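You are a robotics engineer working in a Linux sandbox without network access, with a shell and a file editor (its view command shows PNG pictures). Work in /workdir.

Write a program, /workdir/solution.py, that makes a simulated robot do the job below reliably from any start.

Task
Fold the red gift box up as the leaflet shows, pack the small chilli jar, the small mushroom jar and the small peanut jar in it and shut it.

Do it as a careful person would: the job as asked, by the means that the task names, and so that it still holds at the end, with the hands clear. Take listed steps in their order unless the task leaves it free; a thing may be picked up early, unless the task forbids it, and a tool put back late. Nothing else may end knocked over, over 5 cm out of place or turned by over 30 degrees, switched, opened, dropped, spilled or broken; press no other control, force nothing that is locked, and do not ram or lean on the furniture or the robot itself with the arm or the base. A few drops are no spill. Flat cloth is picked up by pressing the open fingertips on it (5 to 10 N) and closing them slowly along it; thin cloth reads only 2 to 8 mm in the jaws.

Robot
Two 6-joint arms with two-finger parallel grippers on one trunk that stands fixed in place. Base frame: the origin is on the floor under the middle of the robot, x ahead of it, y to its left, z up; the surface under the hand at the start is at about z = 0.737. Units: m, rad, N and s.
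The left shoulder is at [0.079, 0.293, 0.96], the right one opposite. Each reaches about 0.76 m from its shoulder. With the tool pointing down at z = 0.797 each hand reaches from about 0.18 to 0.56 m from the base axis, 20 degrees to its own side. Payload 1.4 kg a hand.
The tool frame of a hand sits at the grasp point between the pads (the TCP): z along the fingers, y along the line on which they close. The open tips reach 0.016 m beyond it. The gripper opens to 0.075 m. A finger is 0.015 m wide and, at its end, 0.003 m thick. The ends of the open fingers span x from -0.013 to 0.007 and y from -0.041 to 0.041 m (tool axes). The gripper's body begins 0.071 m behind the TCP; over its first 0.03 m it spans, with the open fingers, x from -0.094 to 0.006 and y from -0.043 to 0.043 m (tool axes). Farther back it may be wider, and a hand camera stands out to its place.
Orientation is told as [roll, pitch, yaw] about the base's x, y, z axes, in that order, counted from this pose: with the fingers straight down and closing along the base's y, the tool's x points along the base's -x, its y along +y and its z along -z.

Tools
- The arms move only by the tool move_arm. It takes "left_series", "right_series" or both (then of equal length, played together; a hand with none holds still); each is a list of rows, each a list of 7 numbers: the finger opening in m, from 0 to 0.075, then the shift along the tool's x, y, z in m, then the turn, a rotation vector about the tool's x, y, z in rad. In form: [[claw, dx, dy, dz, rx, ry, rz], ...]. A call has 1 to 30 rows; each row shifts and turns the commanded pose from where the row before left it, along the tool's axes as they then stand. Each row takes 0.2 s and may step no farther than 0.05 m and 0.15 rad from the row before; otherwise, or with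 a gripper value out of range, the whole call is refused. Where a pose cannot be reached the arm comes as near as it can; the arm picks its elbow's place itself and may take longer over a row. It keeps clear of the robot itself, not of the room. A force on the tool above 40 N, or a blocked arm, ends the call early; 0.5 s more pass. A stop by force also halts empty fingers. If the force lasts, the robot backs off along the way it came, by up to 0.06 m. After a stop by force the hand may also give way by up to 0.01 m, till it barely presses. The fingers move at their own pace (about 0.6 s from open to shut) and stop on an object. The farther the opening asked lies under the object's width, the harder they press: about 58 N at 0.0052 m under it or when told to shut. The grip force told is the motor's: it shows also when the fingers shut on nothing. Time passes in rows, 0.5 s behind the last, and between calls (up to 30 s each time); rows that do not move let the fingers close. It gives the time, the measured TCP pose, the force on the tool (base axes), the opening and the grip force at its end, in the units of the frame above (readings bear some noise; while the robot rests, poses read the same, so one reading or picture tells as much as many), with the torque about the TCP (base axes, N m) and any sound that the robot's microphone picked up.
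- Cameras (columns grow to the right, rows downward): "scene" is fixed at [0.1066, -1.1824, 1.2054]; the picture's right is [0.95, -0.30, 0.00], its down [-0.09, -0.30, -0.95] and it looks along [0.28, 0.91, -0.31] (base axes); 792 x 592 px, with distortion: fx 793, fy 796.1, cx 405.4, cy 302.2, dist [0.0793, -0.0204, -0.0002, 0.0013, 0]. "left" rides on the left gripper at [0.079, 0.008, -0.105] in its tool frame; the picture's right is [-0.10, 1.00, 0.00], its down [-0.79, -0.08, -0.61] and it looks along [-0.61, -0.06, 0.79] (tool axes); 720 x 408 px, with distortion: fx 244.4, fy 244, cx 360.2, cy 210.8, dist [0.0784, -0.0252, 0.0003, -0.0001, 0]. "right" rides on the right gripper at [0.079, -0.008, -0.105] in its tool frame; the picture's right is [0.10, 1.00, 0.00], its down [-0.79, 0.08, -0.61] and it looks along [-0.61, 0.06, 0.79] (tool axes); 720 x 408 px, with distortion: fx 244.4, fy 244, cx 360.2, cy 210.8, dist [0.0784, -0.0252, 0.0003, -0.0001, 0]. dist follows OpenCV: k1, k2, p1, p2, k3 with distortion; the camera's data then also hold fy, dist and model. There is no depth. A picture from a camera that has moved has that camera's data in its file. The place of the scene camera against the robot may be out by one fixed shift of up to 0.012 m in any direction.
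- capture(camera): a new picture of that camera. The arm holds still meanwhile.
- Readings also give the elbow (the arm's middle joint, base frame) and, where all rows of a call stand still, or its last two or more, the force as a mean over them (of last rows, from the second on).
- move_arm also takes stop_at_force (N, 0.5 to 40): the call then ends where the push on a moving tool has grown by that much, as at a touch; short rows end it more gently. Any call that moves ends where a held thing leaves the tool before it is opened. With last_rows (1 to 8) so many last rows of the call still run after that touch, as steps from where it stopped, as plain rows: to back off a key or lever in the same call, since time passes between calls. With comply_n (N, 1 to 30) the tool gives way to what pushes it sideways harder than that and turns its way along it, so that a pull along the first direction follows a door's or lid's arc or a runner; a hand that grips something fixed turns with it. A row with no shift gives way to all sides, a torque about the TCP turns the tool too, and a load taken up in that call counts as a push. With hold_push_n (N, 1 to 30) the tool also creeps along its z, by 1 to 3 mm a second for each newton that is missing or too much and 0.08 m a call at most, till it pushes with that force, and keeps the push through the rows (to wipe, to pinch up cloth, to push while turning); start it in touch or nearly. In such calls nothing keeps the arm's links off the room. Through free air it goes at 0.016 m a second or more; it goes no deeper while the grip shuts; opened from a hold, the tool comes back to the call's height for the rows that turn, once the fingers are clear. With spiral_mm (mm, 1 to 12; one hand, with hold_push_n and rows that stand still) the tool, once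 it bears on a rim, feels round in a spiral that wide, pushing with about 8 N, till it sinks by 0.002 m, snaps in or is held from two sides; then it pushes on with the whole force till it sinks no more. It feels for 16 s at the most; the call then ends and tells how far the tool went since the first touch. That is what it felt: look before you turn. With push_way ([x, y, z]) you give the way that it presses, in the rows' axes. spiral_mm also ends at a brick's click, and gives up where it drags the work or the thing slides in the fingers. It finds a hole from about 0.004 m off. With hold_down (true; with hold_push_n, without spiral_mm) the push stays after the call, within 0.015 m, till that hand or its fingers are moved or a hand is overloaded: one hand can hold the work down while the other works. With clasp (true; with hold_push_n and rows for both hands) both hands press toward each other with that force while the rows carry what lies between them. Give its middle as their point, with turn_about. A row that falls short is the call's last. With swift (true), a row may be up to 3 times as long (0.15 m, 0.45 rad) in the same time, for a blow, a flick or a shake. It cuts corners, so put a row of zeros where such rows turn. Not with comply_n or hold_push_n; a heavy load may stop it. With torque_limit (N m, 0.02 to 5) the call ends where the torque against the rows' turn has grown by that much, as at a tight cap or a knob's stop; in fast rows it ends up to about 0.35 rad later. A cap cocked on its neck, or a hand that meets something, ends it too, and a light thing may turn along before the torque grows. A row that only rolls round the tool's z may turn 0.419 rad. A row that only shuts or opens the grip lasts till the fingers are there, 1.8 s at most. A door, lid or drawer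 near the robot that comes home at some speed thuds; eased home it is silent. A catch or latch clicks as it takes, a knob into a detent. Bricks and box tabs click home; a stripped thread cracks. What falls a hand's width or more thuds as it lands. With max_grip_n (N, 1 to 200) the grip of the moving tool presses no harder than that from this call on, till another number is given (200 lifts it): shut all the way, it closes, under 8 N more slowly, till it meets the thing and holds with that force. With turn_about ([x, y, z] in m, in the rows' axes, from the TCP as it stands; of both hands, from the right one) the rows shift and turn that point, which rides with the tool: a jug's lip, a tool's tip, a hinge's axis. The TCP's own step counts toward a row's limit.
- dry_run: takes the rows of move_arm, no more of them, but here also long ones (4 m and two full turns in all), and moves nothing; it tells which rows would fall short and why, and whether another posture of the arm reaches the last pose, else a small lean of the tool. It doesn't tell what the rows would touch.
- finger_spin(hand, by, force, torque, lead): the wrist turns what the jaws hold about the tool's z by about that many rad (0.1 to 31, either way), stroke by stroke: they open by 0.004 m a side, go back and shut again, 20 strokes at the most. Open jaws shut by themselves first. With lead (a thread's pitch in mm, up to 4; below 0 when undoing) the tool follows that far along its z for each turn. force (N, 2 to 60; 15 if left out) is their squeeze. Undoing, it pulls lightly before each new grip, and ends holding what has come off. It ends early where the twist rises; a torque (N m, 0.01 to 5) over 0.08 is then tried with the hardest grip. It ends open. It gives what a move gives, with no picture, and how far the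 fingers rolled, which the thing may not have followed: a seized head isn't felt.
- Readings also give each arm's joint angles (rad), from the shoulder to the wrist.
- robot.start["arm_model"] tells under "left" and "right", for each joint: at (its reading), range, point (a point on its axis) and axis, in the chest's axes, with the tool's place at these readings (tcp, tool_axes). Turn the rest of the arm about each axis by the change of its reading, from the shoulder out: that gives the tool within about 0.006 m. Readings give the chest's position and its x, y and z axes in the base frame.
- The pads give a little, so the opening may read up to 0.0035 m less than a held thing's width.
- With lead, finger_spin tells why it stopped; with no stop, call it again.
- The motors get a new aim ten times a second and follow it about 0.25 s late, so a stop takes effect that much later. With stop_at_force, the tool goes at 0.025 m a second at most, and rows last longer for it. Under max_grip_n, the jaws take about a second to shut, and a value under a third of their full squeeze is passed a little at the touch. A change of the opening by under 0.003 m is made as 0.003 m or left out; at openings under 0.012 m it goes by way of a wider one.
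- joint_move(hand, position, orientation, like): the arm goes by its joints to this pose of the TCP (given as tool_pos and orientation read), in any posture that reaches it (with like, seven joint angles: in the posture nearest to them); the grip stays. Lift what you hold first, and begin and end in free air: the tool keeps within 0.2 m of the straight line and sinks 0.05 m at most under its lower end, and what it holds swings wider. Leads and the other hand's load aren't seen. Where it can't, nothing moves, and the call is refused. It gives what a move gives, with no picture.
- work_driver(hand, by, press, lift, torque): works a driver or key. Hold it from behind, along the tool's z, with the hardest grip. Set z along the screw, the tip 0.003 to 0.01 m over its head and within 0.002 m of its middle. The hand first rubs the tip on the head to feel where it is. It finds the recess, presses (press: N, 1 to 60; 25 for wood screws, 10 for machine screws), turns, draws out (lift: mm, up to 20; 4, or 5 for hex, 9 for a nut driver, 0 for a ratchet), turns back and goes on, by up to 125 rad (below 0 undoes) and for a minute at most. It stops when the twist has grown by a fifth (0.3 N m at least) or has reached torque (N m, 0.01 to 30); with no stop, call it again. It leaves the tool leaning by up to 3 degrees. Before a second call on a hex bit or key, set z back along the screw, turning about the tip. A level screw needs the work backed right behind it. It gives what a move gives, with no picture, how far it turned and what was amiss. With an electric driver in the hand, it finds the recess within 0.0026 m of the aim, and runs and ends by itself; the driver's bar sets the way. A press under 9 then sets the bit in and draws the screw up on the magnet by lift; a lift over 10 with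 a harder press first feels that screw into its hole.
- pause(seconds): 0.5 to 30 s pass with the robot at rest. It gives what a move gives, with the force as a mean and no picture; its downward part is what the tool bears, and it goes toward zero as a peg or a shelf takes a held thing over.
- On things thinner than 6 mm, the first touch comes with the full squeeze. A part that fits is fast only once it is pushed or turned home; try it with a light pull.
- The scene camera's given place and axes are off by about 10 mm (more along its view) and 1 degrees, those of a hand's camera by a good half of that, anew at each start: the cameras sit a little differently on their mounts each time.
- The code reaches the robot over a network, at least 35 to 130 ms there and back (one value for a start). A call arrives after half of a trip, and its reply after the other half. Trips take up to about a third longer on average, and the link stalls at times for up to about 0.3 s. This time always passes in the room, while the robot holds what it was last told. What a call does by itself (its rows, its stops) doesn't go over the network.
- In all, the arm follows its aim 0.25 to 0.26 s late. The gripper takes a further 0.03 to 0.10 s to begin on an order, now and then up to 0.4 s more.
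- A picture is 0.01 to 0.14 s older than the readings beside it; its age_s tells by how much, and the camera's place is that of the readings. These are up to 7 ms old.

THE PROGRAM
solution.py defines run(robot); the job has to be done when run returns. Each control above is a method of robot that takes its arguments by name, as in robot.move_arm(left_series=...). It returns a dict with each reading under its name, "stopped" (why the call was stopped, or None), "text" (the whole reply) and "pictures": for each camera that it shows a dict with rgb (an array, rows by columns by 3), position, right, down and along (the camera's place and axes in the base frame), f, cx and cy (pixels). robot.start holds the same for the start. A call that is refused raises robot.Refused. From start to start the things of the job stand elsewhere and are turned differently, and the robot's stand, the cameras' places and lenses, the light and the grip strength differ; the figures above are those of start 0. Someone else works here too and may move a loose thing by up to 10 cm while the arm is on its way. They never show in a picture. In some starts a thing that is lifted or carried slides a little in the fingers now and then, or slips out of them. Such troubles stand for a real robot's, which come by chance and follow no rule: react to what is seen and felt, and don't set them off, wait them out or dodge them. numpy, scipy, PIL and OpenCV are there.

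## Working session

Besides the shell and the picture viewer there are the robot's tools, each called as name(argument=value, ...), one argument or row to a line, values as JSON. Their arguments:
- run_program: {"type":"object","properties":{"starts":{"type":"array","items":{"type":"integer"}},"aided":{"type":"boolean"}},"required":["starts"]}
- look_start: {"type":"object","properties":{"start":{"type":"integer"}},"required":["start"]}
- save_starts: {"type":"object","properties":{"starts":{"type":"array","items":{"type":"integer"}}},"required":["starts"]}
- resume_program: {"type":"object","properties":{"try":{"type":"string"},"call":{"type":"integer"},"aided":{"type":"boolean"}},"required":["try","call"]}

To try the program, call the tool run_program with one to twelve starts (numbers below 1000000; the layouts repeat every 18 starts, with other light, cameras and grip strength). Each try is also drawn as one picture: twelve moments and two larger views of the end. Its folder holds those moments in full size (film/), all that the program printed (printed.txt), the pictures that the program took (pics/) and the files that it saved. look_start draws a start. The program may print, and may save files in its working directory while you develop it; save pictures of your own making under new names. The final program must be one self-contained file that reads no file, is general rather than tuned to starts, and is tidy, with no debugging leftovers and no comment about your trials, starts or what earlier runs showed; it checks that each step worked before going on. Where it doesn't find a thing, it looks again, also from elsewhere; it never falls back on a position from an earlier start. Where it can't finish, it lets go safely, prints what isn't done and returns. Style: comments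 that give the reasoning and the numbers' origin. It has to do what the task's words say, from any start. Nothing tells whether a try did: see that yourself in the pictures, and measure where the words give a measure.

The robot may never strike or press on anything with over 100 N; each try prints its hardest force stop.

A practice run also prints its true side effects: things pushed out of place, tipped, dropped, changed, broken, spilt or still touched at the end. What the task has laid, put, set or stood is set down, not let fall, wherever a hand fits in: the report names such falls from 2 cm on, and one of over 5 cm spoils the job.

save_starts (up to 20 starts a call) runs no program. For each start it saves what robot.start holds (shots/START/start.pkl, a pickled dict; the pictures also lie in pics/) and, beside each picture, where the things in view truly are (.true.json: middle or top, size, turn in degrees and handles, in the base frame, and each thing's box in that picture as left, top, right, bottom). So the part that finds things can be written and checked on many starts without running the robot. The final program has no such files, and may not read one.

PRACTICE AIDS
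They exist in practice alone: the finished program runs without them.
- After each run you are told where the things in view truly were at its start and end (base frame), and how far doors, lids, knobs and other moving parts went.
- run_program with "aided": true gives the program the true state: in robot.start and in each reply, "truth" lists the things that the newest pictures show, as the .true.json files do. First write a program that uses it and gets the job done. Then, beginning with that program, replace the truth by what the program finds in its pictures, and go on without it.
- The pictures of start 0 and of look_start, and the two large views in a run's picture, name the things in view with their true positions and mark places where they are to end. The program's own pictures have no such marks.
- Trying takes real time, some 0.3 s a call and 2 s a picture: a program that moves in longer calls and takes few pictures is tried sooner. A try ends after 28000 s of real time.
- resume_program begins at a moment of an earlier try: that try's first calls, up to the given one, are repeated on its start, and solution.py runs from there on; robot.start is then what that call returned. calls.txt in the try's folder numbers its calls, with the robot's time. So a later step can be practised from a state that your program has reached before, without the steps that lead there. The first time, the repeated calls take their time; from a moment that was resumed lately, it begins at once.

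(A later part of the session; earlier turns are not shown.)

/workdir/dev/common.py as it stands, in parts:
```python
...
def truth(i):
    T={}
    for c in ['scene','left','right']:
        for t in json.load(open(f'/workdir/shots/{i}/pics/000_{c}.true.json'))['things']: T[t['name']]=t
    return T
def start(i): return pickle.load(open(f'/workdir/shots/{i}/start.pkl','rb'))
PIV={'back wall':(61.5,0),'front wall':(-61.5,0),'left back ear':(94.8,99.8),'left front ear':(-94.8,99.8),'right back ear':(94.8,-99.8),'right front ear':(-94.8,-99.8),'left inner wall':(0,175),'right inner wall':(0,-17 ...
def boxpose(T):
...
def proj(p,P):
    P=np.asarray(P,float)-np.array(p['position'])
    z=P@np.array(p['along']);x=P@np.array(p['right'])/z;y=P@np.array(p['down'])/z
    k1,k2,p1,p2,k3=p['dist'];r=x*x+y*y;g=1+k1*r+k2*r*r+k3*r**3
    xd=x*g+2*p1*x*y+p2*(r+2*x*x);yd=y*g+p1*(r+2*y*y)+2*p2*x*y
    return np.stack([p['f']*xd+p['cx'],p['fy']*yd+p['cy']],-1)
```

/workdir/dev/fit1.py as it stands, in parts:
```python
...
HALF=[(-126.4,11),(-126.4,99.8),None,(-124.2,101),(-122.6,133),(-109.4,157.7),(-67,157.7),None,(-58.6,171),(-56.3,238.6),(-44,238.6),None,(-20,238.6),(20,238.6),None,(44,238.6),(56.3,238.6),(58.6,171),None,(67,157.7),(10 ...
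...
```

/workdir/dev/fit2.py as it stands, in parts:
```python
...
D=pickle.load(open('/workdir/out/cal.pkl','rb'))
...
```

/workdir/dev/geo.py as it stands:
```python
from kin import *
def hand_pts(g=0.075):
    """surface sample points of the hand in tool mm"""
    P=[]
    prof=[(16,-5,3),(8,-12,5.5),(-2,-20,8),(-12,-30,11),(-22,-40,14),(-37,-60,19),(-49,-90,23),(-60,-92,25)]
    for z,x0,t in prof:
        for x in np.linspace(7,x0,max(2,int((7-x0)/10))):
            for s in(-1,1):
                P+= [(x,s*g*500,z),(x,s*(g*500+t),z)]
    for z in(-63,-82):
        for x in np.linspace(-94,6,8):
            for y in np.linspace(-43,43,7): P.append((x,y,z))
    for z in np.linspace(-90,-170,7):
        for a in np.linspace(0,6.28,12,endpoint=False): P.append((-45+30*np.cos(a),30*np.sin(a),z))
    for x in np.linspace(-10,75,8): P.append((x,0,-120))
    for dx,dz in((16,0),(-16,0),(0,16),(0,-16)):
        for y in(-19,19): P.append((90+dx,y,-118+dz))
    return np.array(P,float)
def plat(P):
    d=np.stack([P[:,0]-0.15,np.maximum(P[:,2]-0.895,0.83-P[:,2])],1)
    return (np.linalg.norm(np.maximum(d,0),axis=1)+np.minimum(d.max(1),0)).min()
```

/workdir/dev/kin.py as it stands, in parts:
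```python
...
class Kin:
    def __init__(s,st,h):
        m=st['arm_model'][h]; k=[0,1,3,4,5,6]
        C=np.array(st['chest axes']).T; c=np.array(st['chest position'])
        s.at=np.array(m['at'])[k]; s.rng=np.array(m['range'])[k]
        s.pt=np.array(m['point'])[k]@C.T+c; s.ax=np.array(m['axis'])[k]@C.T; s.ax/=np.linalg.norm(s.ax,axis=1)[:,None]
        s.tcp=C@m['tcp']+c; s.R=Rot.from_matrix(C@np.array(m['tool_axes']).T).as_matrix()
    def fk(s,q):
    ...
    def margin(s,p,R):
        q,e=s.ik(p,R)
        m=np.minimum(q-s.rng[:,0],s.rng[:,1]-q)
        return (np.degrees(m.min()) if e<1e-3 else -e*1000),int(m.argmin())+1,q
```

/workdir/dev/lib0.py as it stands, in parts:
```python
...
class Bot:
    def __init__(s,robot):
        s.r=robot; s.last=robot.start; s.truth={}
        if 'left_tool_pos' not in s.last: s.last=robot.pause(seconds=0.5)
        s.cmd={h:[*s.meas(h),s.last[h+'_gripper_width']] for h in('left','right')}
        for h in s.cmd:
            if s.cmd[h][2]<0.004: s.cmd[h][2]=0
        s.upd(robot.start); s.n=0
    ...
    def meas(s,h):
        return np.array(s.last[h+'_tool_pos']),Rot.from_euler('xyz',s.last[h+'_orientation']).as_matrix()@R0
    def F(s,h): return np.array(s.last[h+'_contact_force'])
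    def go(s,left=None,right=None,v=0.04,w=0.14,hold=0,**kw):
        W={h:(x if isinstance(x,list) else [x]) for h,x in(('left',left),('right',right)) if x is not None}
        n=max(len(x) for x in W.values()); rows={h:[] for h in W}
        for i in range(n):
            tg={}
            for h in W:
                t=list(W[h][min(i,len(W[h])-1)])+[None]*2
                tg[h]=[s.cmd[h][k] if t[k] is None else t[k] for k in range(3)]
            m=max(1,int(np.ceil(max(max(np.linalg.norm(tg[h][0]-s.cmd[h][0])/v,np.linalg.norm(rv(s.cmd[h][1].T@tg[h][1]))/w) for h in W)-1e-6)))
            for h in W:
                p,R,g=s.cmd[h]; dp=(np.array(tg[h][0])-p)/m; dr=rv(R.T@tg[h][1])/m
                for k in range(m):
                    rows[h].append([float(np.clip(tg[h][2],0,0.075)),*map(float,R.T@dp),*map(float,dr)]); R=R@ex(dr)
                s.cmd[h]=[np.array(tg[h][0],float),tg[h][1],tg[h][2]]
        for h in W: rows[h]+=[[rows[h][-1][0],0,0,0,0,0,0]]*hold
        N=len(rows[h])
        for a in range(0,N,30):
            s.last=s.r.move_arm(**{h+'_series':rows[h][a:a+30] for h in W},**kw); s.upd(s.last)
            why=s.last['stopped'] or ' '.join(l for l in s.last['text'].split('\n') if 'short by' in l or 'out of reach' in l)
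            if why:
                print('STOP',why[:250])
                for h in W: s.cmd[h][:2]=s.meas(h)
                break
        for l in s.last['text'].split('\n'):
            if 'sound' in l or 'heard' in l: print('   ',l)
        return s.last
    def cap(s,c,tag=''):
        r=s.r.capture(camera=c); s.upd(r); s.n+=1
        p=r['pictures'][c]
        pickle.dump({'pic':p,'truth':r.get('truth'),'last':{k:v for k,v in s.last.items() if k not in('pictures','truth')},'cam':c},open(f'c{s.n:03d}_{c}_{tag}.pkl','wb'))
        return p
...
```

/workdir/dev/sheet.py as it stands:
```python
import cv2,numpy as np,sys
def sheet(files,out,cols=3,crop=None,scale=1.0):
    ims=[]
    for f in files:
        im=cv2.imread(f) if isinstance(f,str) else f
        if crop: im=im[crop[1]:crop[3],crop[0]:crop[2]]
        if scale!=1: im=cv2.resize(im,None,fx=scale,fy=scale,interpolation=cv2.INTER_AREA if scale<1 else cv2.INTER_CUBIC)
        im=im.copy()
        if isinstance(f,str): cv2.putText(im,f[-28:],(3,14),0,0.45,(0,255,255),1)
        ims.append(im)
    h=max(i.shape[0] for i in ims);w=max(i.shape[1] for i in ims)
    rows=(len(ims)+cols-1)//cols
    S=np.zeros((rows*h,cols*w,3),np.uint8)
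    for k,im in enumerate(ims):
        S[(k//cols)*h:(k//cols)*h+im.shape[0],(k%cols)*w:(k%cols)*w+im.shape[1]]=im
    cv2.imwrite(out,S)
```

View /workdir/out/a.png

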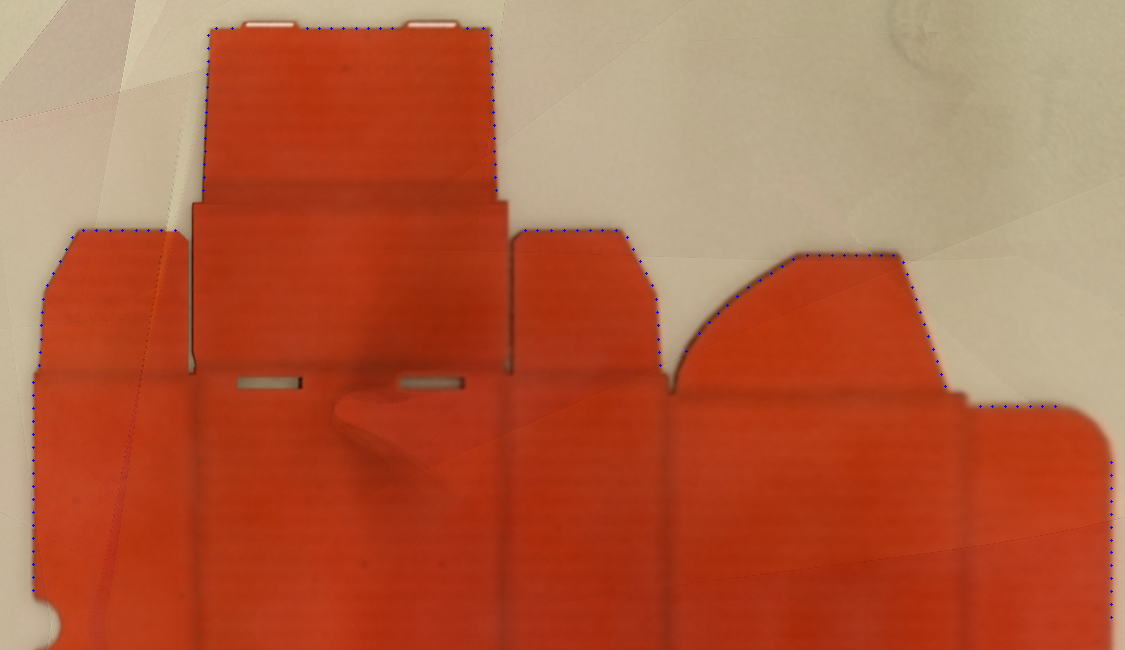

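```bash
cd /workdir
python3 - <<'E'
import sys; sys.path.insert(0,'dev')
from fit2 import *
X=[];Y=[]
for run in D:
    st=D[run][0]
    for h,cmd,l in pickle.load(open(run+'/log.pkl','rb')):
        K=Kin(st,h); q=np.array(l[h+'_joint angles'])[[0,1,3,4,5,6]]; p,R,P,A=K.fk(q)
        qc,e=K.ik(cmd[0]+p-l[h+'_tool_pos'],cmd[1],q); J=np.vstack([np.cross(A,p-P).T,A.T])
        t=J.T@np.r_[l[h+'_contact_force'],l[h+'_torque']]; X.append(q-qc);Y.append(t)
        if 'start12' in run and h=='right': print(((q-qc)*1000).round(0),t,l[h+'_contact_force'],l[h+'_torque'])
X=np.array(X);Y=np.array(Y)
for r in range(4):
    x=X[r*18:r*18+18];y=Y[r*18:r*18+18]; print([np.polyfit(x[:,j],y[:,j],1).round(2).tolist() for j in range(6)],np.array([np.std(y[:,j]-np.polyval(np.polyfit(x[:,j],y[:,j],1),x[:,j])) for j in range(6)]))
E
```

```text
[  2. -33. -13.  41.  -7.   1.] [-0.06 -1.86 -0.51  0.43 -0.01 -0.06] [-1.2, -1.0, 5.7] [-0.04, 0.04, 0.01]
[  2. -89. -19. 105.  -7.  -1.] [ 0.19 -6.31 -1.87  1.32 -0.27 -0.1 ] [-4.2, -2.2, 19.0] [-0.06, 0.14, -0.01]
[  9. -80. -18. 157. -44.   1.] [ 0.72 -6.82 -2.16  1.52 -0.59 -0.06] [-4.2, -0.7, 20.1] [-0.11, 0.21, 0.01]
[-12. -80. -47.  80.   3. -22.] [-0.22 -7.17 -3.39  0.3  -0.01 -0.1 ] [-0.8, -1.3, 19.5] [-0.11, 0.11, 0.04]
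[-17. -83. -18. 150.  26. -30.] [-0.96 -6.03 -1.75  1.49  0.34 -0.29] [-2.1, -4.3, 18.1] [-0.13, 0.19, 0.02]
[ 16. -82. -36.  77. -77.  11.] [ 0.54 -7.06 -3.16  0.46 -0.7   0.08] [-2.2, 0.1, 19.6] [-0.02, 0.2, 0.01]
[ -5. -82. -30. 115. -38. -15.] [-0.33 -6.53 -2.25  1.19 -0.18 -0.13] [-2.5, -2.7, 19.3] [-0.09, 0.27, 0.02]
[ -3. -29. -18.  45. -29. -11.] [ 0.02 -3.09 -1.69  0.03 -0.18 -0.02] [0.4, 0.2, 8.0] [0.0, 0.15, 0.04]
[ -4.  12.  -3.   2. -14.  -7.] [ 0.05  0.02 -0.01 -0.02 -0.07 -0.01] [0.0, 0.1, -0.1] [0.05, 0.02, 0.02]
[[47.82, -0.09], [66.65, -0.88], [75.04, -0.21], [12.13, -0.28], [9.96, -0.03], [6.79, -0.03]] [0.3  0.71 0.43 0.29 0.13 0.06]
[[45.67, 0.01], [70.62, -0.82], [76.49, 0.16], [10.66, -0.15], [10.45, -0.03], [8.52, -0.01]] [0.27 0.47 0.3  0.2  0.11 0.08]
[[42.91, -0.16], [76.08, -0.41], [65.0, -0.43], [11.26, -0.12], [9.37, 0.05], [6.45, -0.04]] [0.24 0.62 0.6  0.26 0.1  0.06]
[[49.43, 0.0], [68.63, -0.86], [67.59, -0.38], [12.4, -0.17], [10.44, -0.01], [7.66, -0.02]] [0.24 0.51 0.22 0.21 0.13 0.06]
```

```bash
mkdir -p /workdir/src && cd /workdir && cat > src/a_base.py <<'E'
"""Folds the red gift box as its leaflet shows, packs the three jars and shuts the lid.

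Lengths are in mm, forces in N and the angles of creases and of the hand in degrees; only the
calls to the robot use m and rad.
"""
from dataclasses import dataclass, field, replace

import cv2
import numpy as np
from scipy.ndimage import map_coordinates
from scipy.optimize import least_squares
from scipy.spatial.transform import Rotation

X, Y, Z = np.eye(3)
MIRROR = np.diag([1.0, -1.0, 1.0])
DOWN = np.diag([-1.0, 1.0, -1.0])  # the tool's axes at roll = pitch = yaw = 0
TABLE_GUESS = 740.0  # the table lies within about 10 mm of this; the cameras give the rest


class Failed(Exception):
    """A step could not be done; the text says which."""


def vec(*values):
    return np.array(values, float)


def unit(v):
    return v / np.maximum(np.linalg.norm(v, axis=-1, keepdims=True), 1e-9)


def turn(rotation_vector):
    return cv2.Rodrigues(np.asarray(rotation_vector, float))[0]


def turn_vector(matrix):
    return Rotation.from_matrix(matrix).as_rotvec()


def about(axis, degrees):
    return turn(axis * np.radians(degrees))


def sin(degrees):
    return np.sin(np.radians(degrees))


def cos(degrees):
    return np.cos(np.radians(degrees))


def hand(ahead=0.0, left=0.0, spin=0.0, yaw=0.0):
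    """Tool axes: the hand is spun about its fingers, these are swung from straight down toward
    +y (left) and then toward +x (ahead), and the whole is turned about the vertical."""
    return about(Z, yaw) @ about(Y, -ahead) @ about(X, left) @ about(Z, spin) @ DOWN
E
cat > src/b_arm.py <<'E'
from a_base import *
# ------------------------------------------------------------------------------------------
# The arms
# ------------------------------------------------------------------------------------------

OPEN = 75.0
TIP = vec(1, 0, 16)  # the middle of the shut fingers' ends, in the tool frame
JOINTS = [0, 1, 3, 4, 5, 6]  # of the seven angles that are told, the third never moves
# Measured by pressing on the table and comparing the joints' aims, readings and torques.
STIFFNESS = vec(80, 80, 80, 10, 10, 10) * 1e3  # N mm / rad
FRICTION = vec(300, 800, 500, 200, 100, 60)  # N mm
# The elbow and the wrist sag under the hand's weight by this many rad per mm that the hand
# stands out from them; the motors' readings do not show it, the hand's camera does.
SAG = vec(0, 0.7, 2.2, 7.0, 0, 0) * 1e-5
# How far an arm may differ from its readings at a start (one standard deviation): joint zeros,
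# then shift and turn of the arm's foot, then shift and turn of the camera on its mount.
ERROR_SIZES = np.r_[[0.015] * 3, [0.05] * 3, [8] * 3, [0.008] * 3, [5] * 3, [0.01] * 3]


@dataclass
class Aim:
    """Where a point of the tool is to be, and with what force it is to bear on the work."""
    at: np.ndarray
    axes: np.ndarray
    grip: float = 0.0
    point: np.ndarray = field(default_factory=lambda: TIP)
    load: np.ndarray = field(default_factory=lambda: np.zeros(3))  # expected; the place counts
    press: np.ndarray = None  # kept; along it the tool goes wherever the work lets it

    def moved(self, shift, **changes):
        return replace(self, at=self.at + shift, **changes)


class Arm:
    """One arm's geometry, its errors as the cameras found them, and what it was last told."""

    def __init__(self, start, name):
        self.name = name
        self.side = 1 if name == 'left' else -1
        model = start['arm_model'][name]
        chest, origin = np.array(start['chest axes']).T, np.array(start['chest position'])
        self.zero = np.array(model['at'])[JOINTS]
        self.limits = np.array(model['range'])[JOINTS].T
        self.points = (np.array(model['point'])[JOINTS] @ chest.T + origin) * 1e3
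        self.axes = unit(np.array(model['axis'])[JOINTS] @ chest.T)
        self.tcp = (chest @ model['tcp'] + origin) * 1e3
        self.tool = Rotation.from_matrix(chest @ np.array(model['tool_axes']).T).as_matrix()
        self.errors = np.zeros(len(ERROR_SIZES))
        self.read(start)
        self.grip = self.width
        self.forget_aim()
        place, axes = self.chain(self.q)[:2]
        centre, view = camera_of(start['pictures'][name])
        self.mount = axes.T @ (centre - place), axes.T @ view

    def read(self, reply):
        """Takes the joint angles from the tool's pose, which is told with more digits."""
        place = np.array(reply[self.name + '_tool_pos']) * 1e3
        axes = Rotation.from_euler('xyz', reply[self.name + '_orientation']).as_matrix() @ DOWN
        seed = np.array(reply[self.name + '_joint angles'])[JOINTS]
        self.q = self.invert(self.chain, place, axes, seed, margin=-0.2)[0]
        self.width = reply[self.name + '_gripper_width'] * 1e3

    def forget_aim(self):
        self.told = self.goal = self.q
        self.trim = np.zeros(6)
        place, axes = self.pose(self.q)[:2]
        self.aim = Aim(place + axes @ TIP, axes, self.grip)

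    def chain(self, q):
        """The tool's place and axes and the joints' points and axes, as the robot reckons."""
        axes, shift = np.eye(3), np.zeros(3)
        points, lines = np.empty((2, 6, 3))
        for i in range(6):
            points[i], lines[i] = axes @ self.points[i] + shift, axes @ self.axes[i]
            axes = axes @ turn(self.axes[i] * (q[i] - self.zero[i]))
            shift = points[i] - axes @ self.points[i]
        return axes @ self.tcp + shift, axes @ self.tool, points, lines

    def pose(self, q, errors=None):
        """The same as chain, but where the tool truly is at these readings."""
        errors = self.errors if errors is None else errors
        place, axes, points, lines = self.chain(q)
        lever = place + axes @ vec(-40, 0, -90) - points  # to the middle of the hand
        sag = SAG * (lines[:, 1] * lever[:, 0] - lines[:, 0] * lever[:, 1])
        place, axes, points, lines = self.chain(q + errors[:6] + sag)
        tilt, foot = turn(errors[9:12]), self.points[0]
        return (foot + errors[6:9] + tilt @ (place - foot), tilt @ axes,
                points + errors[6:9], lines)

    def invert(self, forward, place, axes, q, margin=0.02):
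        """Joint angles for a pose, and by how many mm they miss it (1 rad counts as 200 mm)."""
        for _ in range(40):
            now, now_axes, points, lines = forward(q)
            miss = np.r_[place - now, 200 * turn_vector(axes @ now_axes.T)]
            if np.linalg.norm(miss) < 0.05:
                break
            jacobian = np.vstack([np.cross(lines, now - points).T, 200 * lines.T])
            step = jacobian.T @ np.linalg.solve(jacobian @ jacobian.T + 10 * np.eye(6), miss)
            step *= min(1, 0.4 / np.abs(step).max())
            q = np.clip(q + step, self.limits[0] + margin, self.limits[1] - margin)
        return q, np.linalg.norm(miss)

    def solve(self, aim, seed=None):
        seed = self.zero if seed is None else seed
        return self.invert(self.pose, aim.at - aim.axes @ aim.point, aim.axes, seed)

    def where(self, point=None):
        place, axes = self.pose(self.q)[:2]
        return place + axes @ (self.aim.point if point is None else point)

    def levers(self, q, point):
        """Each joint's torque for each newton along x, y and z at a point of the tool."""
        place, axes, points, lines = self.pose(q)
        return np.cross(lines, place + axes @ point - points)

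    def force_of(self, stretch):
        """The force at the aimed point that best explains a stretch of the soft joints."""
        levers = self.levers(self.q, self.aim.point) / FRICTION[:, None]
        return np.linalg.lstsq(levers, stretch * STIFFNESS / FRICTION, rcond=None)[0]

    def force(self):
        """What the tool now exerts, to within the joints' friction: 1 N across, 3 N upright."""
        return self.force_of(self.told - self.q)

    def stretch(self, force):
        return self.levers(self.goal, self.aim.point) @ force / STIFFNESS

    def plan(self, aim, step, straight):
        """Joint aims, one for each row, from the last aim to this one.

        The wrist gives way by 7 mm for each newton, so the joints are aimed beyond their goal
        by as much as the force will push them back."""
        first, before, lead = self.goal, self.aim, self.told - self.goal
        goal, miss = self.solve(aim, first if straight else None)
        if miss > 12:
            raise Failed(f'the {self.name} hand does not reach {np.round(aim.at)}')
        self.goal, self.aim = goal, aim
        new_lead = self.trim + self.stretch(aim.load + (0 if aim.press is None else aim.press))
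        origin = before.at + before.axes @ (aim.point - before.point)
        swing = turn_vector(aim.axes @ before.axes.T)
        count = int(max(np.linalg.norm(aim.at - origin) / step,
                        np.abs(goal + new_lead - self.told).max() / 0.12)) + 1
        path, q = [], first
        for share in np.arange(1, count) / count:
            if straight:
                q = self.solve(replace(aim, at=origin + share * (aim.at - origin),
                                       axes=turn(share * swing) @ before.axes), q)[0]
            else:
                q = first + share * (goal - first)
            path.append(q + lead + share * (new_lead - lead))
        path = np.clip(path + [goal + new_lead], self.limits[0] + 0.01, self.limits[1] - 0.01)
        self.told = path[-1]
        return [(q, aim.grip) for q in path]

    def learn(self, most):
        """Adds what the arm fell short by to its later aims, up to a force of `most`."""
        goal, aim = self.goal, self.aim
        if aim.press is not None:
            way = unit(aim.press)
            goal = self.solve(aim.moved(way * (way @ (self.where() - aim.at))), goal)[0]
        self.trim = self.trim + 0.8 * (goal - self.q)
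        if aim.press is not None:
            self.trim -= self.stretch(way * (way @ self.force_of(self.trim)))
        self.trim *= min(1, most / (np.linalg.norm(self.force_of(self.trim)) + 1e-9))
        self.trim = np.clip(self.trim, -0.25, 0.25)

    def miss(self):
        off = self.where() - self.aim.at
        if self.aim.press is not None:
            off -= unit(self.aim.press) * (unit(self.aim.press) @ off)
        return np.linalg.norm(off)


def camera_of(picture):
    axes = np.array([picture['right'], picture['down'], picture['along']]).T
    return np.array(picture['position']) * 1e3, Rotation.from_matrix(axes).as_matrix()


class Rig:
    """Moves the two arms."""

    def __init__(self, robot):
        self.robot = robot
        self.left, self.right = self.arms = [Arm(robot.start, name) for name in ('left', 'right')]
        self.heard = ''

    def move(self, aims, step=30.0, straight=True, wait=0):
        """Takes each arm in `aims` through its aim or list of aims, `step` mm to the row."""
        paths = {}
        for arm, wanted in aims.items():
            paths[arm] = [(arm.told, arm.grip)]
        before = {arm: (arm.told, arm.goal, arm.aim) for arm in aims}
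        try:
            for arm, wanted in aims.items():
                for aim in wanted if isinstance(wanted, list) else [wanted]:
                    paths[arm] += arm.plan(aim, step, straight)
        except Failed:
            for arm in aims:
                arm.told, arm.goal, arm.aim = before[arm]
            raise
        length = max(map(len, paths.values())) + wait
        rows = {arm: [] for arm in paths}
        for i in range(1, length):
            legs = {}
            for arm, path in paths.items():
                (q0, _), (q1, grip) = path[min(i - 1, len(path) - 1)], path[min(i, len(path) - 1)]
                (p0, axes0), (p1, axes1) = arm.chain(q0)[:2], arm.chain(q1)[:2]
                legs[arm] = grip, axes0.T @ (p1 - p0), turn_vector(axes0.T @ axes1)
            # A row may step 50 mm and 0.15 rad.
            parts = int(max(max(np.linalg.norm(shift) / 49, np.linalg.norm(swing) / 0.148)
                            for _, shift, swing in legs.values())) + 1
            for arm, (grip, shift, swing) in legs.items():
                for k in range(parts):
                    own = turn(swing * k / parts).T @ shift / parts
                    rows[arm].append(np.r_[grip / 1e3, own / 1e3, swing / parts].tolist())
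        self.play(rows)

    def play(self, rows):
        for first in range(0, len(next(iter(rows.values()))), 30):
            series = {arm.name + '_series': own[first:first + 30] for arm, own in rows.items()}
            reply = self.robot.move_arm(**series)
            for arm in self.arms:
                arm.read(reply)
            for arm in rows:
                arm.grip = series[arm.name + '_series'][-1][0] * 1e3
            lines = reply['text'].split('\n')
            self.heard += ' '.join(line for line in lines if 'sound' in line or 'heard' in line)
            why = reply['stopped'] or ' '.join(line for line in lines if 'out of reach' in line)
            if why:
                for arm in rows:
                    arm.forget_aim()
                raise Failed('a move ended early: ' + why)

    def settle(self, *arms, within=1.0, most=6.0, tries=4):
        """Corrects the arms till they are at their aims; returns the largest miss that is left."""
        for _ in range(tries):
            off = [arm for arm in arms if arm.miss() > within]
            if not off:
                break
            for arm in off:
                arm.learn(most)
            self.move({arm: arm.aim for arm in off})
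        return max(arm.miss() for arm in arms)

    def follow(self, paths, most=6.0, step=12.0):
        """Leads the arms from aim to aim, and makes up at each for what the last fell short."""
        for aims in zip(*paths.values()):
            self.move(dict(zip(paths, aims)), step)
            for arm in paths:
                arm.learn(most)

    def fly(self, aims, straight=False):
        """A quick move through free air, where earlier corrections no longer apply."""
        for arm in aims:
            arm.trim = np.zeros(6)
        self.move(aims, 45.0, straight)
E
cat > src/c_box.py <<'E'
from b_arm import *
# ------------------------------------------------------------------------------------------
# The box. Its frame: the origin on the table under the middle of the floor, x toward the lid,
# y to the left. All sizes are measured on rectified hand-camera pictures of the flat blank.
# ------------------------------------------------------------------------------------------

CARD = 3.0  # thickness; the creases lie halfway up


@dataclass
class Panel:
    parent: str
    way: np.ndarray  # from its crease outward, in the flat blank
    crease: float  # how far along `way` the crease lies
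    corners: np.ndarray  # of its outline in the flat blank, from the crease round to the crease


def make_panels():
    def both(half):
        return half + [(x, -y) for x, y in reversed(half)]

    panels = {
        'front wall': (None, -X, 61.5, both([(-61.5, 99.8), (-126.4, 99.8), (-126.4, 11),
                                             (-118, 7), (-115.5, 2)])),
        'back wall': (None, X, 61.5, both([(61.5, 99.8), (126.5, 99.8)])),
        'lid': ('back wall', X, 126.5, both([(126.5, 92.3), (246.4, 92.3)])),
        'flap': ('lid', X, 246.4, both([(246.4, 87.4), (286, 87.4), (294, 84.8), (302, 77),
                                        (304.7, 68)])),
    }
    for name, side in (('left', 1), ('right', -1)):
        ear = [(63.5, 99.8), (64, 154), (68, 157.8), (108.9, 157.8), (122.4, 132.5), (124.4, 99.8)]
        for part, parent, crease, corners in (
                ('front ear', 'front wall', 99.8, [(-x, y) for x, y in ear]),
                ('back ear', 'back wall', 99.8, ear),
                ('outer wall', None, 103.3, [(-62.5, 103.3), (-62.5, 168.2), (62.5, 168.2),
                                             (62.5, 103.3)]),
                ('wall top', name + ' outer wall', 168.2, [(-58.9, 168.2), (-58.7, 175.1),
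                                                           (58.7, 175.1), (58.9, 168.2)]),
                ('inner wall', name + ' wall top', 175.1, [(-58.7, 175.1), (-56, 238.7),
                                                           (56, 238.7), (58.7, 175.1)]),
                ('lid wing', 'lid', 92.3, [(129, 92.3), (132.8, 107), (141.2, 119.3),
                                           (156.8, 133.7), (179.8, 148), (220.3, 148),
                                           (239.7, 92.3)])):
            panels[f'{name} {part}'] = parent, side * Y, crease, [(x, side * y) for x, y in corners]
    return {name: Panel(*panel[:3], np.array(panel[3], float)) for name, panel in panels.items()}


PANELS = make_panels()
FLOOR = np.array([(-61.5, -103.3), (-61.5, 103.3), (61.5, 103.3), (61.5, -103.3)])


class Box:
    """Where the box stands and how far each crease is folded."""

    def __init__(self, x, y, z, yaw):
        self.origin, self.yaw = vec(x, y, z), yaw
        self.angles = dict.fromkeys(PANELS, 0.0)

    @property
    def axes(self):
        return about(Z, self.yaw)

    def world(self, points):
        return self.origin + np.asarray(points, float) @ self.axes.T

    def own(self, points):
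        return (points - self.origin) @ self.axes

    def folded(self, name, angles=None):
        """The turn and shift that take a panel from the flat blank to where it is in the box."""
        if name is None:
            return np.eye(3), np.zeros(3)
        angles = self.angles if angles is None else angles
        panel = PANELS[name]
        axes, shift = self.folded(panel.parent, angles)
        pivot = panel.way * panel.crease + Z * CARD / 2
        own = axes @ about(np.cross(panel.way, Z), angles[name])
        return own, axes @ pivot + shift - own @ pivot

    def aim(self, at, axes, grip=0.0, point=TIP, load=(0, 0, 0), press=None, mirror=False):
        """An aim given in the box's frame; mirrored, it is the same for the other side."""
        flip = MIRROR if mirror else np.eye(3)
        frame = self.axes @ flip
        return Aim(self.origin + frame @ at, frame @ axes @ flip, grip, flip @ point, frame @ load,
                   None if press is None else frame @ press)


def inside(corners, points, margin=0.0):
    """Which of the 2D points lie in the convex hull of the corners, grown by the margin."""
    hull = cv2.convexHull(corners.astype(np.float32))[:, 0]
    along = unit(np.roll(hull, -1, 0) - hull)
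    outward = np.c_[along[:, 1], -along[:, 0]]
    return (points @ outward.T - (hull * outward).sum(1)).max(-1) < margin


def edge_points(corners, spacing=5.0):
    """Points along an open outline, clear of its corners, and the outward normals there."""
    points, normals = [], []
    for a, b in zip(corners[:-1], corners[1:]):
        length = np.linalg.norm(b - a)
        if length < 12:
            continue
        along = (b - a) / length
        normal = vec(along[1], -along[0])
        normal *= np.sign(normal @ (a - corners.mean(0)))
        for distance in np.linspace(3, length - 3, int(length / spacing)):
            points.append(a + along * distance)
            normals.append(normal)
    return np.reshape(points, (-1, 2)), np.reshape(normals, (-1, 2))


def blank_outline():
    """Points on the upper edge of the flat blank, where it borders on the table."""
    points, normals = map(np.vstack, zip(*[edge_points(p.corners) for p in PANELS.values()]))
    free = ~np.any([inside(p.corners, points + 5 * normals, 1.0) for p in PANELS.values()], 0)
    on_tab = (np.abs(points[:, 1]) > 238) & (np.abs(np.abs(points[:, 0]) - 32) < 14)
    free &= ~on_tab
    return (np.c_[points[free], np.full(free.sum(), CARD)],
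            np.c_[normals[free], np.zeros(free.sum())])


OUTLINE, OUTLINE_NORMALS = blank_outline()
E
cat > src/d_see.py <<'E'
from c_box import *
# ------------------------------------------------------------------------------------------
# Seeing the flat blank, and finding the arms' errors by it
# ------------------------------------------------------------------------------------------


class View:
    """A picture with the place that it was taken from."""

    def __init__(self, picture, arm=None):
        self.rgb, self.arm = picture['rgb'], arm
        self.focal, self.middle = vec(picture['f'], picture['fy']), vec(picture['cx'], picture['cy'])
        self.distortion = picture['dist']
        self.q = arm.q if arm else None
        self.camera = self.camera_with(arm.errors) if arm else camera_of(picture)

    def mount_with(self, errors):
        return self.arm.mount[0] + errors[12:15], turn(errors[15:18]) @ self.arm.mount[1]

    def camera_with(self, errors):
        place, axes = self.arm.pose(self.q, errors)[:2]
        centre, view = self.mount_with(errors)
        return place + axes @ centre, axes @ view

    def project(self, points, camera=None):
        """The points' pixels, and which of them lie in the picture."""
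        centre, axes = camera or self.camera
        own = (points - centre) @ axes
        x, y = (own[..., i] / np.maximum(own[..., 2], 1.0) for i in (0, 1))
        k1, k2, p1, p2, k3 = self.distortion
        square = np.minimum(x * x + y * y, 2.8)  # farther out the lens model folds back
        gain = 1 + square * (k1 + square * (k2 + square * k3))
        pixels = np.stack([x * gain + 2 * p1 * x * y + p2 * (square + 2 * x * x),
                           y * gain + 2 * p2 * x * y + p1 * (square + 2 * y * y)], -1)
        pixels = pixels * self.focal + self.middle
        within = np.all((pixels > 4) & (pixels < np.array(self.rgb.shape[1::-1]) - 5), -1)
        return pixels, within & (own[..., 2] > 20) & (square < 2.8)


def sample(image, pixels):
    return map_coordinates(image, [pixels[..., 1], pixels[..., 0]], order=1, mode='nearest')


def redness(rgb):
    """Above 0.4 on the card under any light, below 0.2 on the table and the fingers."""
    rgb = cv2.GaussianBlur(rgb.astype(np.float32), (0, 0), 0.8)
    return (rgb[..., 0] - rgb[..., 1]) / (rgb[..., 0] + 15)


def search_blank(view, table):
    """The rough place of the flat blank: its shape is slid and turned over the picture as seen
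    from above. Dark pixels are the robot's, and count neither for nor against."""
    cell, reach = 8.0, 42
    xs, ys = np.arange(-250, 950, cell), np.arange(-700, 700, cell)
    ground = np.stack(np.broadcast_arrays(xs[None], ys[:, None], table + CARD), -1)
    pixels, within = view.project(ground)
    red = sample(redness(view.rgb), pixels) > 0.35
    bright = sample(view.rgb[..., 1], pixels) > 90
    votes = (within * (1.0 * red - (bright & ~red))).astype(np.float32)
    best = (-np.inf,)
    for yaw in range(-60, 61, 4):
        shape = np.zeros((2 * reach + 1,) * 2, np.float32)
        for corners in [FLOOR] + [panel.corners for panel in PANELS.values()]:
            cells = corners @ about(Z, yaw)[:2, :2].T / cell + reach
            cv2.fillPoly(shape, [np.round(cells).astype(np.int32)], 1.0)
        shape = 2 * shape - cv2.dilate(shape, np.ones((5, 5)))
        _, score, _, (i, j) = cv2.minMaxLoc(cv2.matchTemplate(votes, shape, cv2.TM_CCORR))
        best = max(best, (score, xs[i + reach], ys[j + reach], yaw))
    return Box(best[1], best[2], table, best[3])


def sight_blank(view, box):
    """Fits the blank's outline to the picture's edges, beginning where `box` lies.

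    Returns the camera's place and axes in the box's frame with the weights that say how well
    they are known, or None if the outline does not fit."""
    centre, axes = box.own(view.camera[0]), box.axes.T @ view.camera[1]
    rgb = cv2.GaussianBlur(view.rgb.astype(np.float32), (0, 0), 0.8)
    red, green = rgb[..., 0] - rgb[..., 1], rgb[..., 1]
    along = np.cross(OUTLINE_NORMALS, Z)
    for reach in (24, 16, 10, 6, 4, 3, 3):  # pixels to either side of the outline
        pixels, found = view.project(OUTLINE, (centre, axes))
        normals = unit(view.project(OUTLINE + along, (centre, axes))[0] - pixels)[:, ::-1] * (1, -1)
        offsets = np.arange(-reach - 5, reach + 5.1, 0.5)
        lines = pixels[:, None] + normals[:, None] * offsets[:, None]
        reds, greens = sample(red, lines), sample(green, lines)
        # An edge of the blank is a drop in red with the bright table beyond it.
        drop = ((reds[:, 8:-12] - reds[:, 12:-8]) * (greens[:, 20:] > 80)
                * (reds[:, 20:] < 0.45 * reds[:, :-20]))
        peak, index = drop[:, 1:-1].argmax(1) + 1, np.arange(len(drop))
        a, b, c = (drop[index, peak + k] for k in (-1, 0, 1))
        found &= b > 25
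        fine = np.clip(0.25 * (a - c) / np.minimum(a - 2 * b + c, -1e-6), -0.5, 0.5)
        edges = pixels + normals * (offsets[peak + 10] + fine)[:, None]

        def misses(change):
            camera = centre + change[:3], turn(change[3:]) @ axes
            return ((edges - view.project(OUTLINE, camera)[0]) * normals).sum(1) * found

        for width in (reach, reach / 5, reach / 5, reach / 5):
            miss = misses(np.zeros(6))
            jacobian = np.stack([(miss - misses(d)) / 1e-4 for d in np.eye(6) * 1e-4], 1)
            weighted = jacobian.T / (1 + (miss / width) ** 2)
            known = weighted @ jacobian + np.diag([20.0 ** -2] * 3 + [0.1 ** -2] * 3)
            change = np.linalg.solve(known, weighted @ miss)
            centre, axes = centre + change[:3], turn(change[3:]) @ axes
    good = found & (np.abs(miss) < 1.0)
    if good.sum() < 70 or good.sum() < 0.8 * found.sum():
        return None
    # The joints' play adds 0.5 mm and 1.5 mrad to what the picture leaves open.
    spread = np.linalg.inv(known) + np.diag([0.5] * 3 + [0.0015] * 3) ** 2
    return centre, axes, np.linalg.cholesky(np.linalg.inv(spread)).T


def fingertip_pixels(views):
    """The ends of the open fingers: they stay dark in the red channel while all else changes."""
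    (left, top), zoom = np.round(views[0].middle - (110, 60)).astype(int), 4
    patch = np.percentile([view.rgb[top:top + 90, left:left + 220, 0] for view in views], 75, 0)
    patch = cv2.resize(patch.astype(np.float32), None, fx=zoom, fy=zoom,
                       interpolation=cv2.INTER_CUBIC)
    tips = []
    for first in (0, 110 * zoom):
        half = patch[:, first:first + 110 * zoom]
        dark = half < np.percentile(half, [3, 60]).mean()
        _, labels, stats, _ = cv2.connectedComponentsWithStats(dark.astype(np.uint8))
        rows, columns = np.nonzero(labels == 1 + stats[1:, cv2.CC_STAT_AREA].argmax())
        end = rows < rows.min() + 10
        tips.append((vec(columns[end].mean() + first, rows[end].mean()) + 0.5) / zoom - 0.5)
    return np.array(tips) + (left, top)


# The points of the open fingers that fingertip_pixels marks, in the tool frame.
FINGERTIPS = np.array([(5.7, -39.1, 13.6), (5.7, 39.1, 13.6)])


def calibrate(arms, rounds):
    """Finds the arms' errors, the table's height and the blank's place in each round of
    sightings. A round is a list of (view, sighting), taken while the blank lay still.

    Returns the blank of the last round and that round's worst misfit, in standard deviations."""
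    tips = {}
    for arm in arms:
        views = [view for sights in rounds for view, _ in sights if view.arm is arm]
        tips[arm] = views[0], fingertip_pixels(views)
    count = len(ERROR_SIZES)
    guess = [arm.errors / ERROR_SIZES for arm in arms] + [[TABLE_GUESS]]
    for (view, (centre, axes, _)), *_ in rounds:
        frame = view.camera[1] @ axes.T
        guess.append([*(view.camera[0] - frame @ centre)[:2],
                      np.degrees(np.arctan2(frame[1, 0], frame[0, 0]))])

    def unpack(values):
        errors = dict(zip(arms, values[:2 * count].reshape(2, count) * ERROR_SIZES))
        places = values[2 * count + 1:].reshape(-1, 3)
        return errors, [Box(x, y, values[2 * count], yaw) for x, y, yaw in places]

    def misfits(values):
        errors, boxes = unpack(values)
        parts = [values[:2 * count]]
        for arm, (view, pixels) in tips.items():
            off = view.project(FINGERTIPS, view.mount_with(errors[arm]))[0] - pixels
            parts.append(off.ravel() / 0.3)
        for box, sights in zip(boxes, rounds):
            for view, (centre, axes, weights) in sights:
                place, frame = view.camera_with(errors[view.arm])
                parts.append(weights @ np.r_[centre - box.own(place),
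                                             turn_vector(axes @ frame.T @ box.axes)])
        return np.concatenate(parts)

    fit = least_squares(misfits, np.concatenate(guess), max_nfev=5)
    errors, boxes = unpack(fit.x)
    for arm in arms:
        arm.errors = errors[arm]
    return boxes[-1], np.abs(fit.fun[-6 * len(rounds[-1]):]).max()
E
cat > dev/t_cal.py <<'E'
import sys,glob,pickle,time; sys.path[:0]=['/workdir/src','/workdir/dev']
from d_see import *
import common
np.set_printoptions(suppress=True,precision=1,linewidth=200)
print(len(OUTLINE))
for i in range(18):
    st=common.start(i); x,y,th,z=common.boxpose(common.truth(i)); o=[]
    for h in('left','right'):
        a=Arm(st,h); v=View(st['pictures'][h],a); b=search_blank(v,740); s=sight_blank(v,b)
        o+=[np.r_[b.origin[:2]-[x*1e3,y*1e3],b.yaw-np.degrees(th)].round(0),s is not None]
    print(i,*o)
for run in sorted(glob.glob('/workdir/runs/018_*')):
    i=int(run.split('start')[1]); st=common.start(i); A={h:Arm(st,h) for h in('left','right')}; S={h:[] for h in A}
    for f in sorted(glob.glob(run+'/c*.pkl')):
        d=pickle.load(open(f,'rb')); a=A[d['cam']]; a.read(d['last']); v=View(d['pic'],a); v.f=f; s=sight_blank(v,search_blank(v,740))
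        if s: S[d['cam']].append((v,s))
    for n in(3,7):
        t=time.time(); box,w=calibrate(list(A.values()),[S['left'][:n]+S['right'][:n]]); t=time.time()-t
        def err(v,s):
            c,C=v.mount_with(v.arm.errors); p,R=v.arm.pose(v.q)[:2]
            return s[0]+s[1]@C.T@(TIP-c)-box.own(p+R@TIP)
        print(i,n,len(S['left']),len(S['right']),round(w,1),round(t,1),*[np.sqrt(np.mean([err(*x)**2 for x in S[h][n:] if 'load' not in x[0].f],0)) for h in A],'load',*[np.mean([err(*x) for x in S[h][n:] if 'load' in x[0].f],0) for h in A])
E
time python3 dev/t_cal.py
```

```text
299
0 [-13.  11.   2.] True [3. 3. 2.] True
1 [ -5. -16.   1.] True [-37. -16.   5.] True
2 [ 12. -29.   4.] True [-12.  -5.   0.] True
3 [-8. 38.  3.] True [ 0. 22.  7.] True
4 [-25. -30.   1.] True [ -1. -22.   1.] True
5 [ 19. -11.   4.] True [-13. -19.  -4.] True
6 [ -2. -22.  -2.] True [ -2. -22.   2.] True
7 [-30.  33.  -5.] True [10.  1. -1.] True
8 [-14. -29.   1.] True [-6.  3.  1.] True
9 [-0.  6. -1.] True [-8.  6. -1.] True
10 [21. 70. -6.] True [ 5. 14.  2.] True
11 [-11.  17.  -1.] True [-3.  9. -1.] True
12 [12.  8.  8.] True [20. 16. -4.] True
13 [-4.  2. -2.] True [ 12. -14.  -2.] True
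14 [-5. -3. -3.] True [11. 13.  1.] True
15 [ -8. -18.  -2.] True [ 8.  6. -2.] True
16 [-12. -32.  -4.] True [4. 8. 0.] True
17 [ -6. -12.   4.] True [-14.  12.  -4.] True
12 3 20 21 1.1 0.6 [0.5 1.2 1.6] [0.7 1.4 0.5] load [-0.4  1.8  0.2] [ 0.3 -1.6  3.1]
12 7 20 21 1.8 0.8 [0.8 0.8 0.5] [0.7 1.2 0.2] load [0.2 1.  1.7] [-0.1 -1.2  3.2]
15 3 21 21 0.7 0.4 [0.5 1.2 0.6] [0.8 1.  0.4] load [-0.2  2.4  1.5] [ 0.2 -1.3  2.4]
15 7 21 21 1.7 1.0 [0.6 0.9 0.3] [0.8 1.1 0.4] load [-0.3  1.4  2.2] [-0.3 -1.   2.6]
6 3 21 19 1.2 0.4 [0.6 2.5 0.9] [0.9 1.6 0.7] load [-1.1 -0.1  3.1] [ 0.8 -0.7  0.8]
6 7 21 19 1.9 1.2 [0.7 1.4 0.8] [1.  1.2 0.5] load [-0.7  0.8  2.3] [ 0.5 -0.7  1.1]
8 3 21 21 1.6 0.7 [0.8 1.3 0.7] [0.7 0.9 0.6] load [0.2 2.5 1.8] [-0.2 -0.5  1.5]
8 7 21 21 2.2 0.8 [1.  1.  0.5] [0.6 0.9 0.5] load [-0.1  1.9  1.8] [-0.5 -0.3  1.5]
real	0m23.379s
user	0m22.625s
sys	0m0.752s
```

```bash
cd /workdir
cat > dev/chk.py <<'E'
import sys; sys.path[:0]=['/workdir/src','/workdir/dev']
from d_see import *
import common
from geo import hand_pts
from scipy.spatial import cKDTree
np.set_printoptions(suppress=True,precision=1,linewidth=200)
_st=common.start(12); L,R=Arm(_st,'left'),Arm(_st,'right')
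def ab(n): return ''.join(w[0] for w in n.split())
def cloud(arm,q,g):
    p,A,P,_=arm.pose(q); H=hand_pts(g/1000); pts=[p+H@A.T]; rad=[np.zeros(len(H))]; tag=[np.where(H[:,2]>5,'tip',np.where(H[:,2]>-61,'fin',np.where(H[:,2]>-85,'rail',np.where(H[:,0]>-12,'cam','cyl'))))]
    for a,b,r,t in((p+A@[-45,0,-170],P[4],38,'wrist'),(P[4],P[3],38,'wrist'),(P[3],P[2],40,'fore')):
        pts.append(np.linspace(a,b,8)); rad.append(np.full(8,r)); tag.append([t]*8)
    return np.vstack(pts),np.concatenate(rad),np.concatenate(tag)
_G={}
for n,p in PANELS.items():
    lo,hi=p.corners.min(0),p.corners.max(0); g=np.stack(np.meshgrid(np.arange(lo[0],hi[0]+1,3),np.arange(lo[1],hi[1]+1,3)),-1).reshape(-1,2); g=g[inside(p.corners,g,.5)]; _G[n]=np.c_[g,np.full(len(g),1.5)]
def sdf(T,g):
    """signed distance (approx) of tool-frame points to the hand, and part names"""
    x,y,z=T[:,0],np.abs(T[:,1]),T[:,2]
    def bx(*d): d=np.stack(d,1); return np.linalg.norm(np.maximum(d,0),axis=1)+np.minimum(d.max(1),0)
    zs=[-63,-49,-37,-22,-2,16]; x0=np.interp(z,zs,[-92,-90,-60,-40,-20,-5]); t=np.interp(z,zs,[25,23,19,14,8,3])
    D=np.stack([bx(x-7,(x0-x)*.7,g/2-y,(y-g/2-t)*.95,z-16,-63-z),bx(x-6,-94-x,y-43,z+63,-82-z),bx(np.hypot(x+45,y)-30,z+82,-175-z),bx(x-101,-15-x,y-np.where(x>72,19,10),np.abs(z+119)-np.where(x>72,15,5))],1)
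    return D.min(1),np.array(['fin','rail','cyl','cam'])[D.argmin(1)]
def check(box,aims,tag='',near=8,**ang):
    for k,v in ang.items():
        for n in PANELS:
            if ab(n)==k or (n.split()[0] in('left','right') and ab(n)[1:]==k and k not in('fw','bw')): box.angles[n]=v
    out=[tag]; C={}
    for arm,aim in aims.items():
        q,e=arm.solve(aim); arm.goal=q; arm.aim=aim; qc=q+arm.stretch(aim.load+(0 if aim.press is None else aim.press))
        m=np.degrees(np.minimum(np.minimum(q,qc)-arm.limits[0],arm.limits[1]-np.maximum(q,qc)))
        s=f'{arm.name[0].upper()}:'+(f'MISS{e:.0f} ' if e>1 else '')+f'J{m.argmin()+1}={m.min():.0f}'
        P,r,t=C[arm]=cloud(arm,q,aim.grip); p,A=arm.pose(q)[:2]
        d=np.stack([P[:,0]-150,np.maximum(P[:,2]-895,830-P[:,2])],1); d=np.linalg.norm(np.maximum(d,0),axis=1)+np.minimum(d.max(1),0)-r
        if d.min()<30: s+=f' plat/{t[d.argmin()]}={d.min():.0f}'
        d=np.where(t=='tip',99,P[:,2]-r-box.origin[2])
        if d.min()<5: s+=f' table/{t[d.argmin()]}={d.min():.0f}'
        for n in PANELS:
            Q,sh=box.folded(n); W=box.world(_G[n]@Q.T+sh); d,k=sdf((W-p)@A,aim.grip); i=d.argmin(); d,k=d[i],k[i]
            if k=='fin': k+='@%.0f'%(16-((W[i]-p)@A)[2])
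            big=r>0; dd=cKDTree(W).query(P[big])[0]-r[big]
            if dd.min()<d: d,k=dd.min(),t[big][dd.argmin()]
            if d<near: s+=f' {ab(n)}/{k}={d:.0f}'
        out.append(s)
    if len(C)==2:
        (P,r,t),(Q,s,u)=C.values(); d=np.linalg.norm(P[:,None]-Q,axis=2)-r[:,None]-s; i,j=np.unravel_index(d.argmin(),d.shape)
        if d.min()<70: out.append(f'arms {t[i]}/{u[j]}={d.min():.0f}')
    print(' | '.join(out))
E
cat >> src/c_box.py <<'E'


def finger(side, grip):
    """The middle of one open finger's end; `side` is the sign of the tool's y."""
    return TIP + side * (grip / 2 + 1.5) * Y


def against(box, name, spot, angles, axes, grip=0.0, side=0, gap=0.0, load=0.0):
    """The aim at which a fingertip touches a panel's outer face when the creases stand at
    `angles`. `spot` is the place on the flat blank, `side` the finger, or 0 for both shut."""
    own, shift = box.folded(name, {**box.angles, **angles})
    normal = own[:, 2]
    reach = np.abs(normal @ axes) @ (6, 1.5 if side else 3, 0)  # half the fingertip's size
    return box.aim(own @ vec(*spot, 0) + shift - (reach + gap) * normal, axes, grip,
                   finger(side, grip), load * normal)
E
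cat > /tmp/t.py <<'E'
from chk import *
b=Box(275,0,737,0)
hold=b.aim((200,45,3),hand(15,-10,-45),50,press=vec(0,0,-18))
for t in(0,45): check(b,{R:b.aim((200,-92.3-56*cos(t),56*sin(t)),hand(0,10),60,finger(-1,57),press=6*vec(0,cos(t),-sin(t))),L:hold},f'pry{t}',rlw=t)
hold=b.aim((-20,65,3),hand(0,-20,-90),40,press=vec(0,0,-18))
for t,l in((0,55),(20,60),(45,70),(70,70),(100,70)): check(b,{R:against(b,'lid',(153,-108),{'back wall':t},hand(0,l),load=t/45),L:hold},f'A{t}',bw=t,rlw=25)
b=Box(370,0,737,0)
hold=b.aim((0,190,3),hand(0,-20,0),60,press=vec(0,0,-18))
for t,l,r,y in((45,70,95,-108),(90,65,85,-90),(120,55,70,-85),(140,45,60,-85),(155,45,58,-85)): check(b,{R:against(b,'back wall',(61.5+r,y),{'back wall':t},hand(0,l),load=t/30),L:hold},f'A2 {t}',bw=t,rlw=12)
hold=b.aim((35,70,3),hand(0,-25,0),40,press=vec(0,0,-18))
for t in(0,55): check(b,{R:b.aim((-61.5-65*cos(t),-60,65*sin(t)),hand(10,0,90),60,finger(1,57),press=6*vec(cos(t),0,-sin(t))),L:hold},f'pry{t}',fw=t,bw=45)
for t in(25,55,90,130,162): check(b,{R:against(b,'front wall',(-61.5-52,-60),{'front wall':t},hand(28,0,90),60,1,load=t/25),L:hold},f'B{t}',fw=t,bw=45)
E
PYTHONPATH=dev python3 /tmp/t.py
```

```text
Traceback (most recent call last):
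  File "/tmp/t.py", line 1, in <module>
    from chk import *
  File "/workdir/dev/chk.py", line 2, in <module>
    from d_see import *
  File "/workdir/src/d_see.py", line 1, in <module>
    from c_box import *
  File "/workdir/src/c_box.py", line 1, in <module>
    from b_arm import *
  File "/workdir/src/b_arm.py", line 1, in <module>
    from a_base import *
  File "/workdir/src/a_base.py", line 8, in <module>
    import cv2
ModuleNotFoundError: No module named 'cv2'
```

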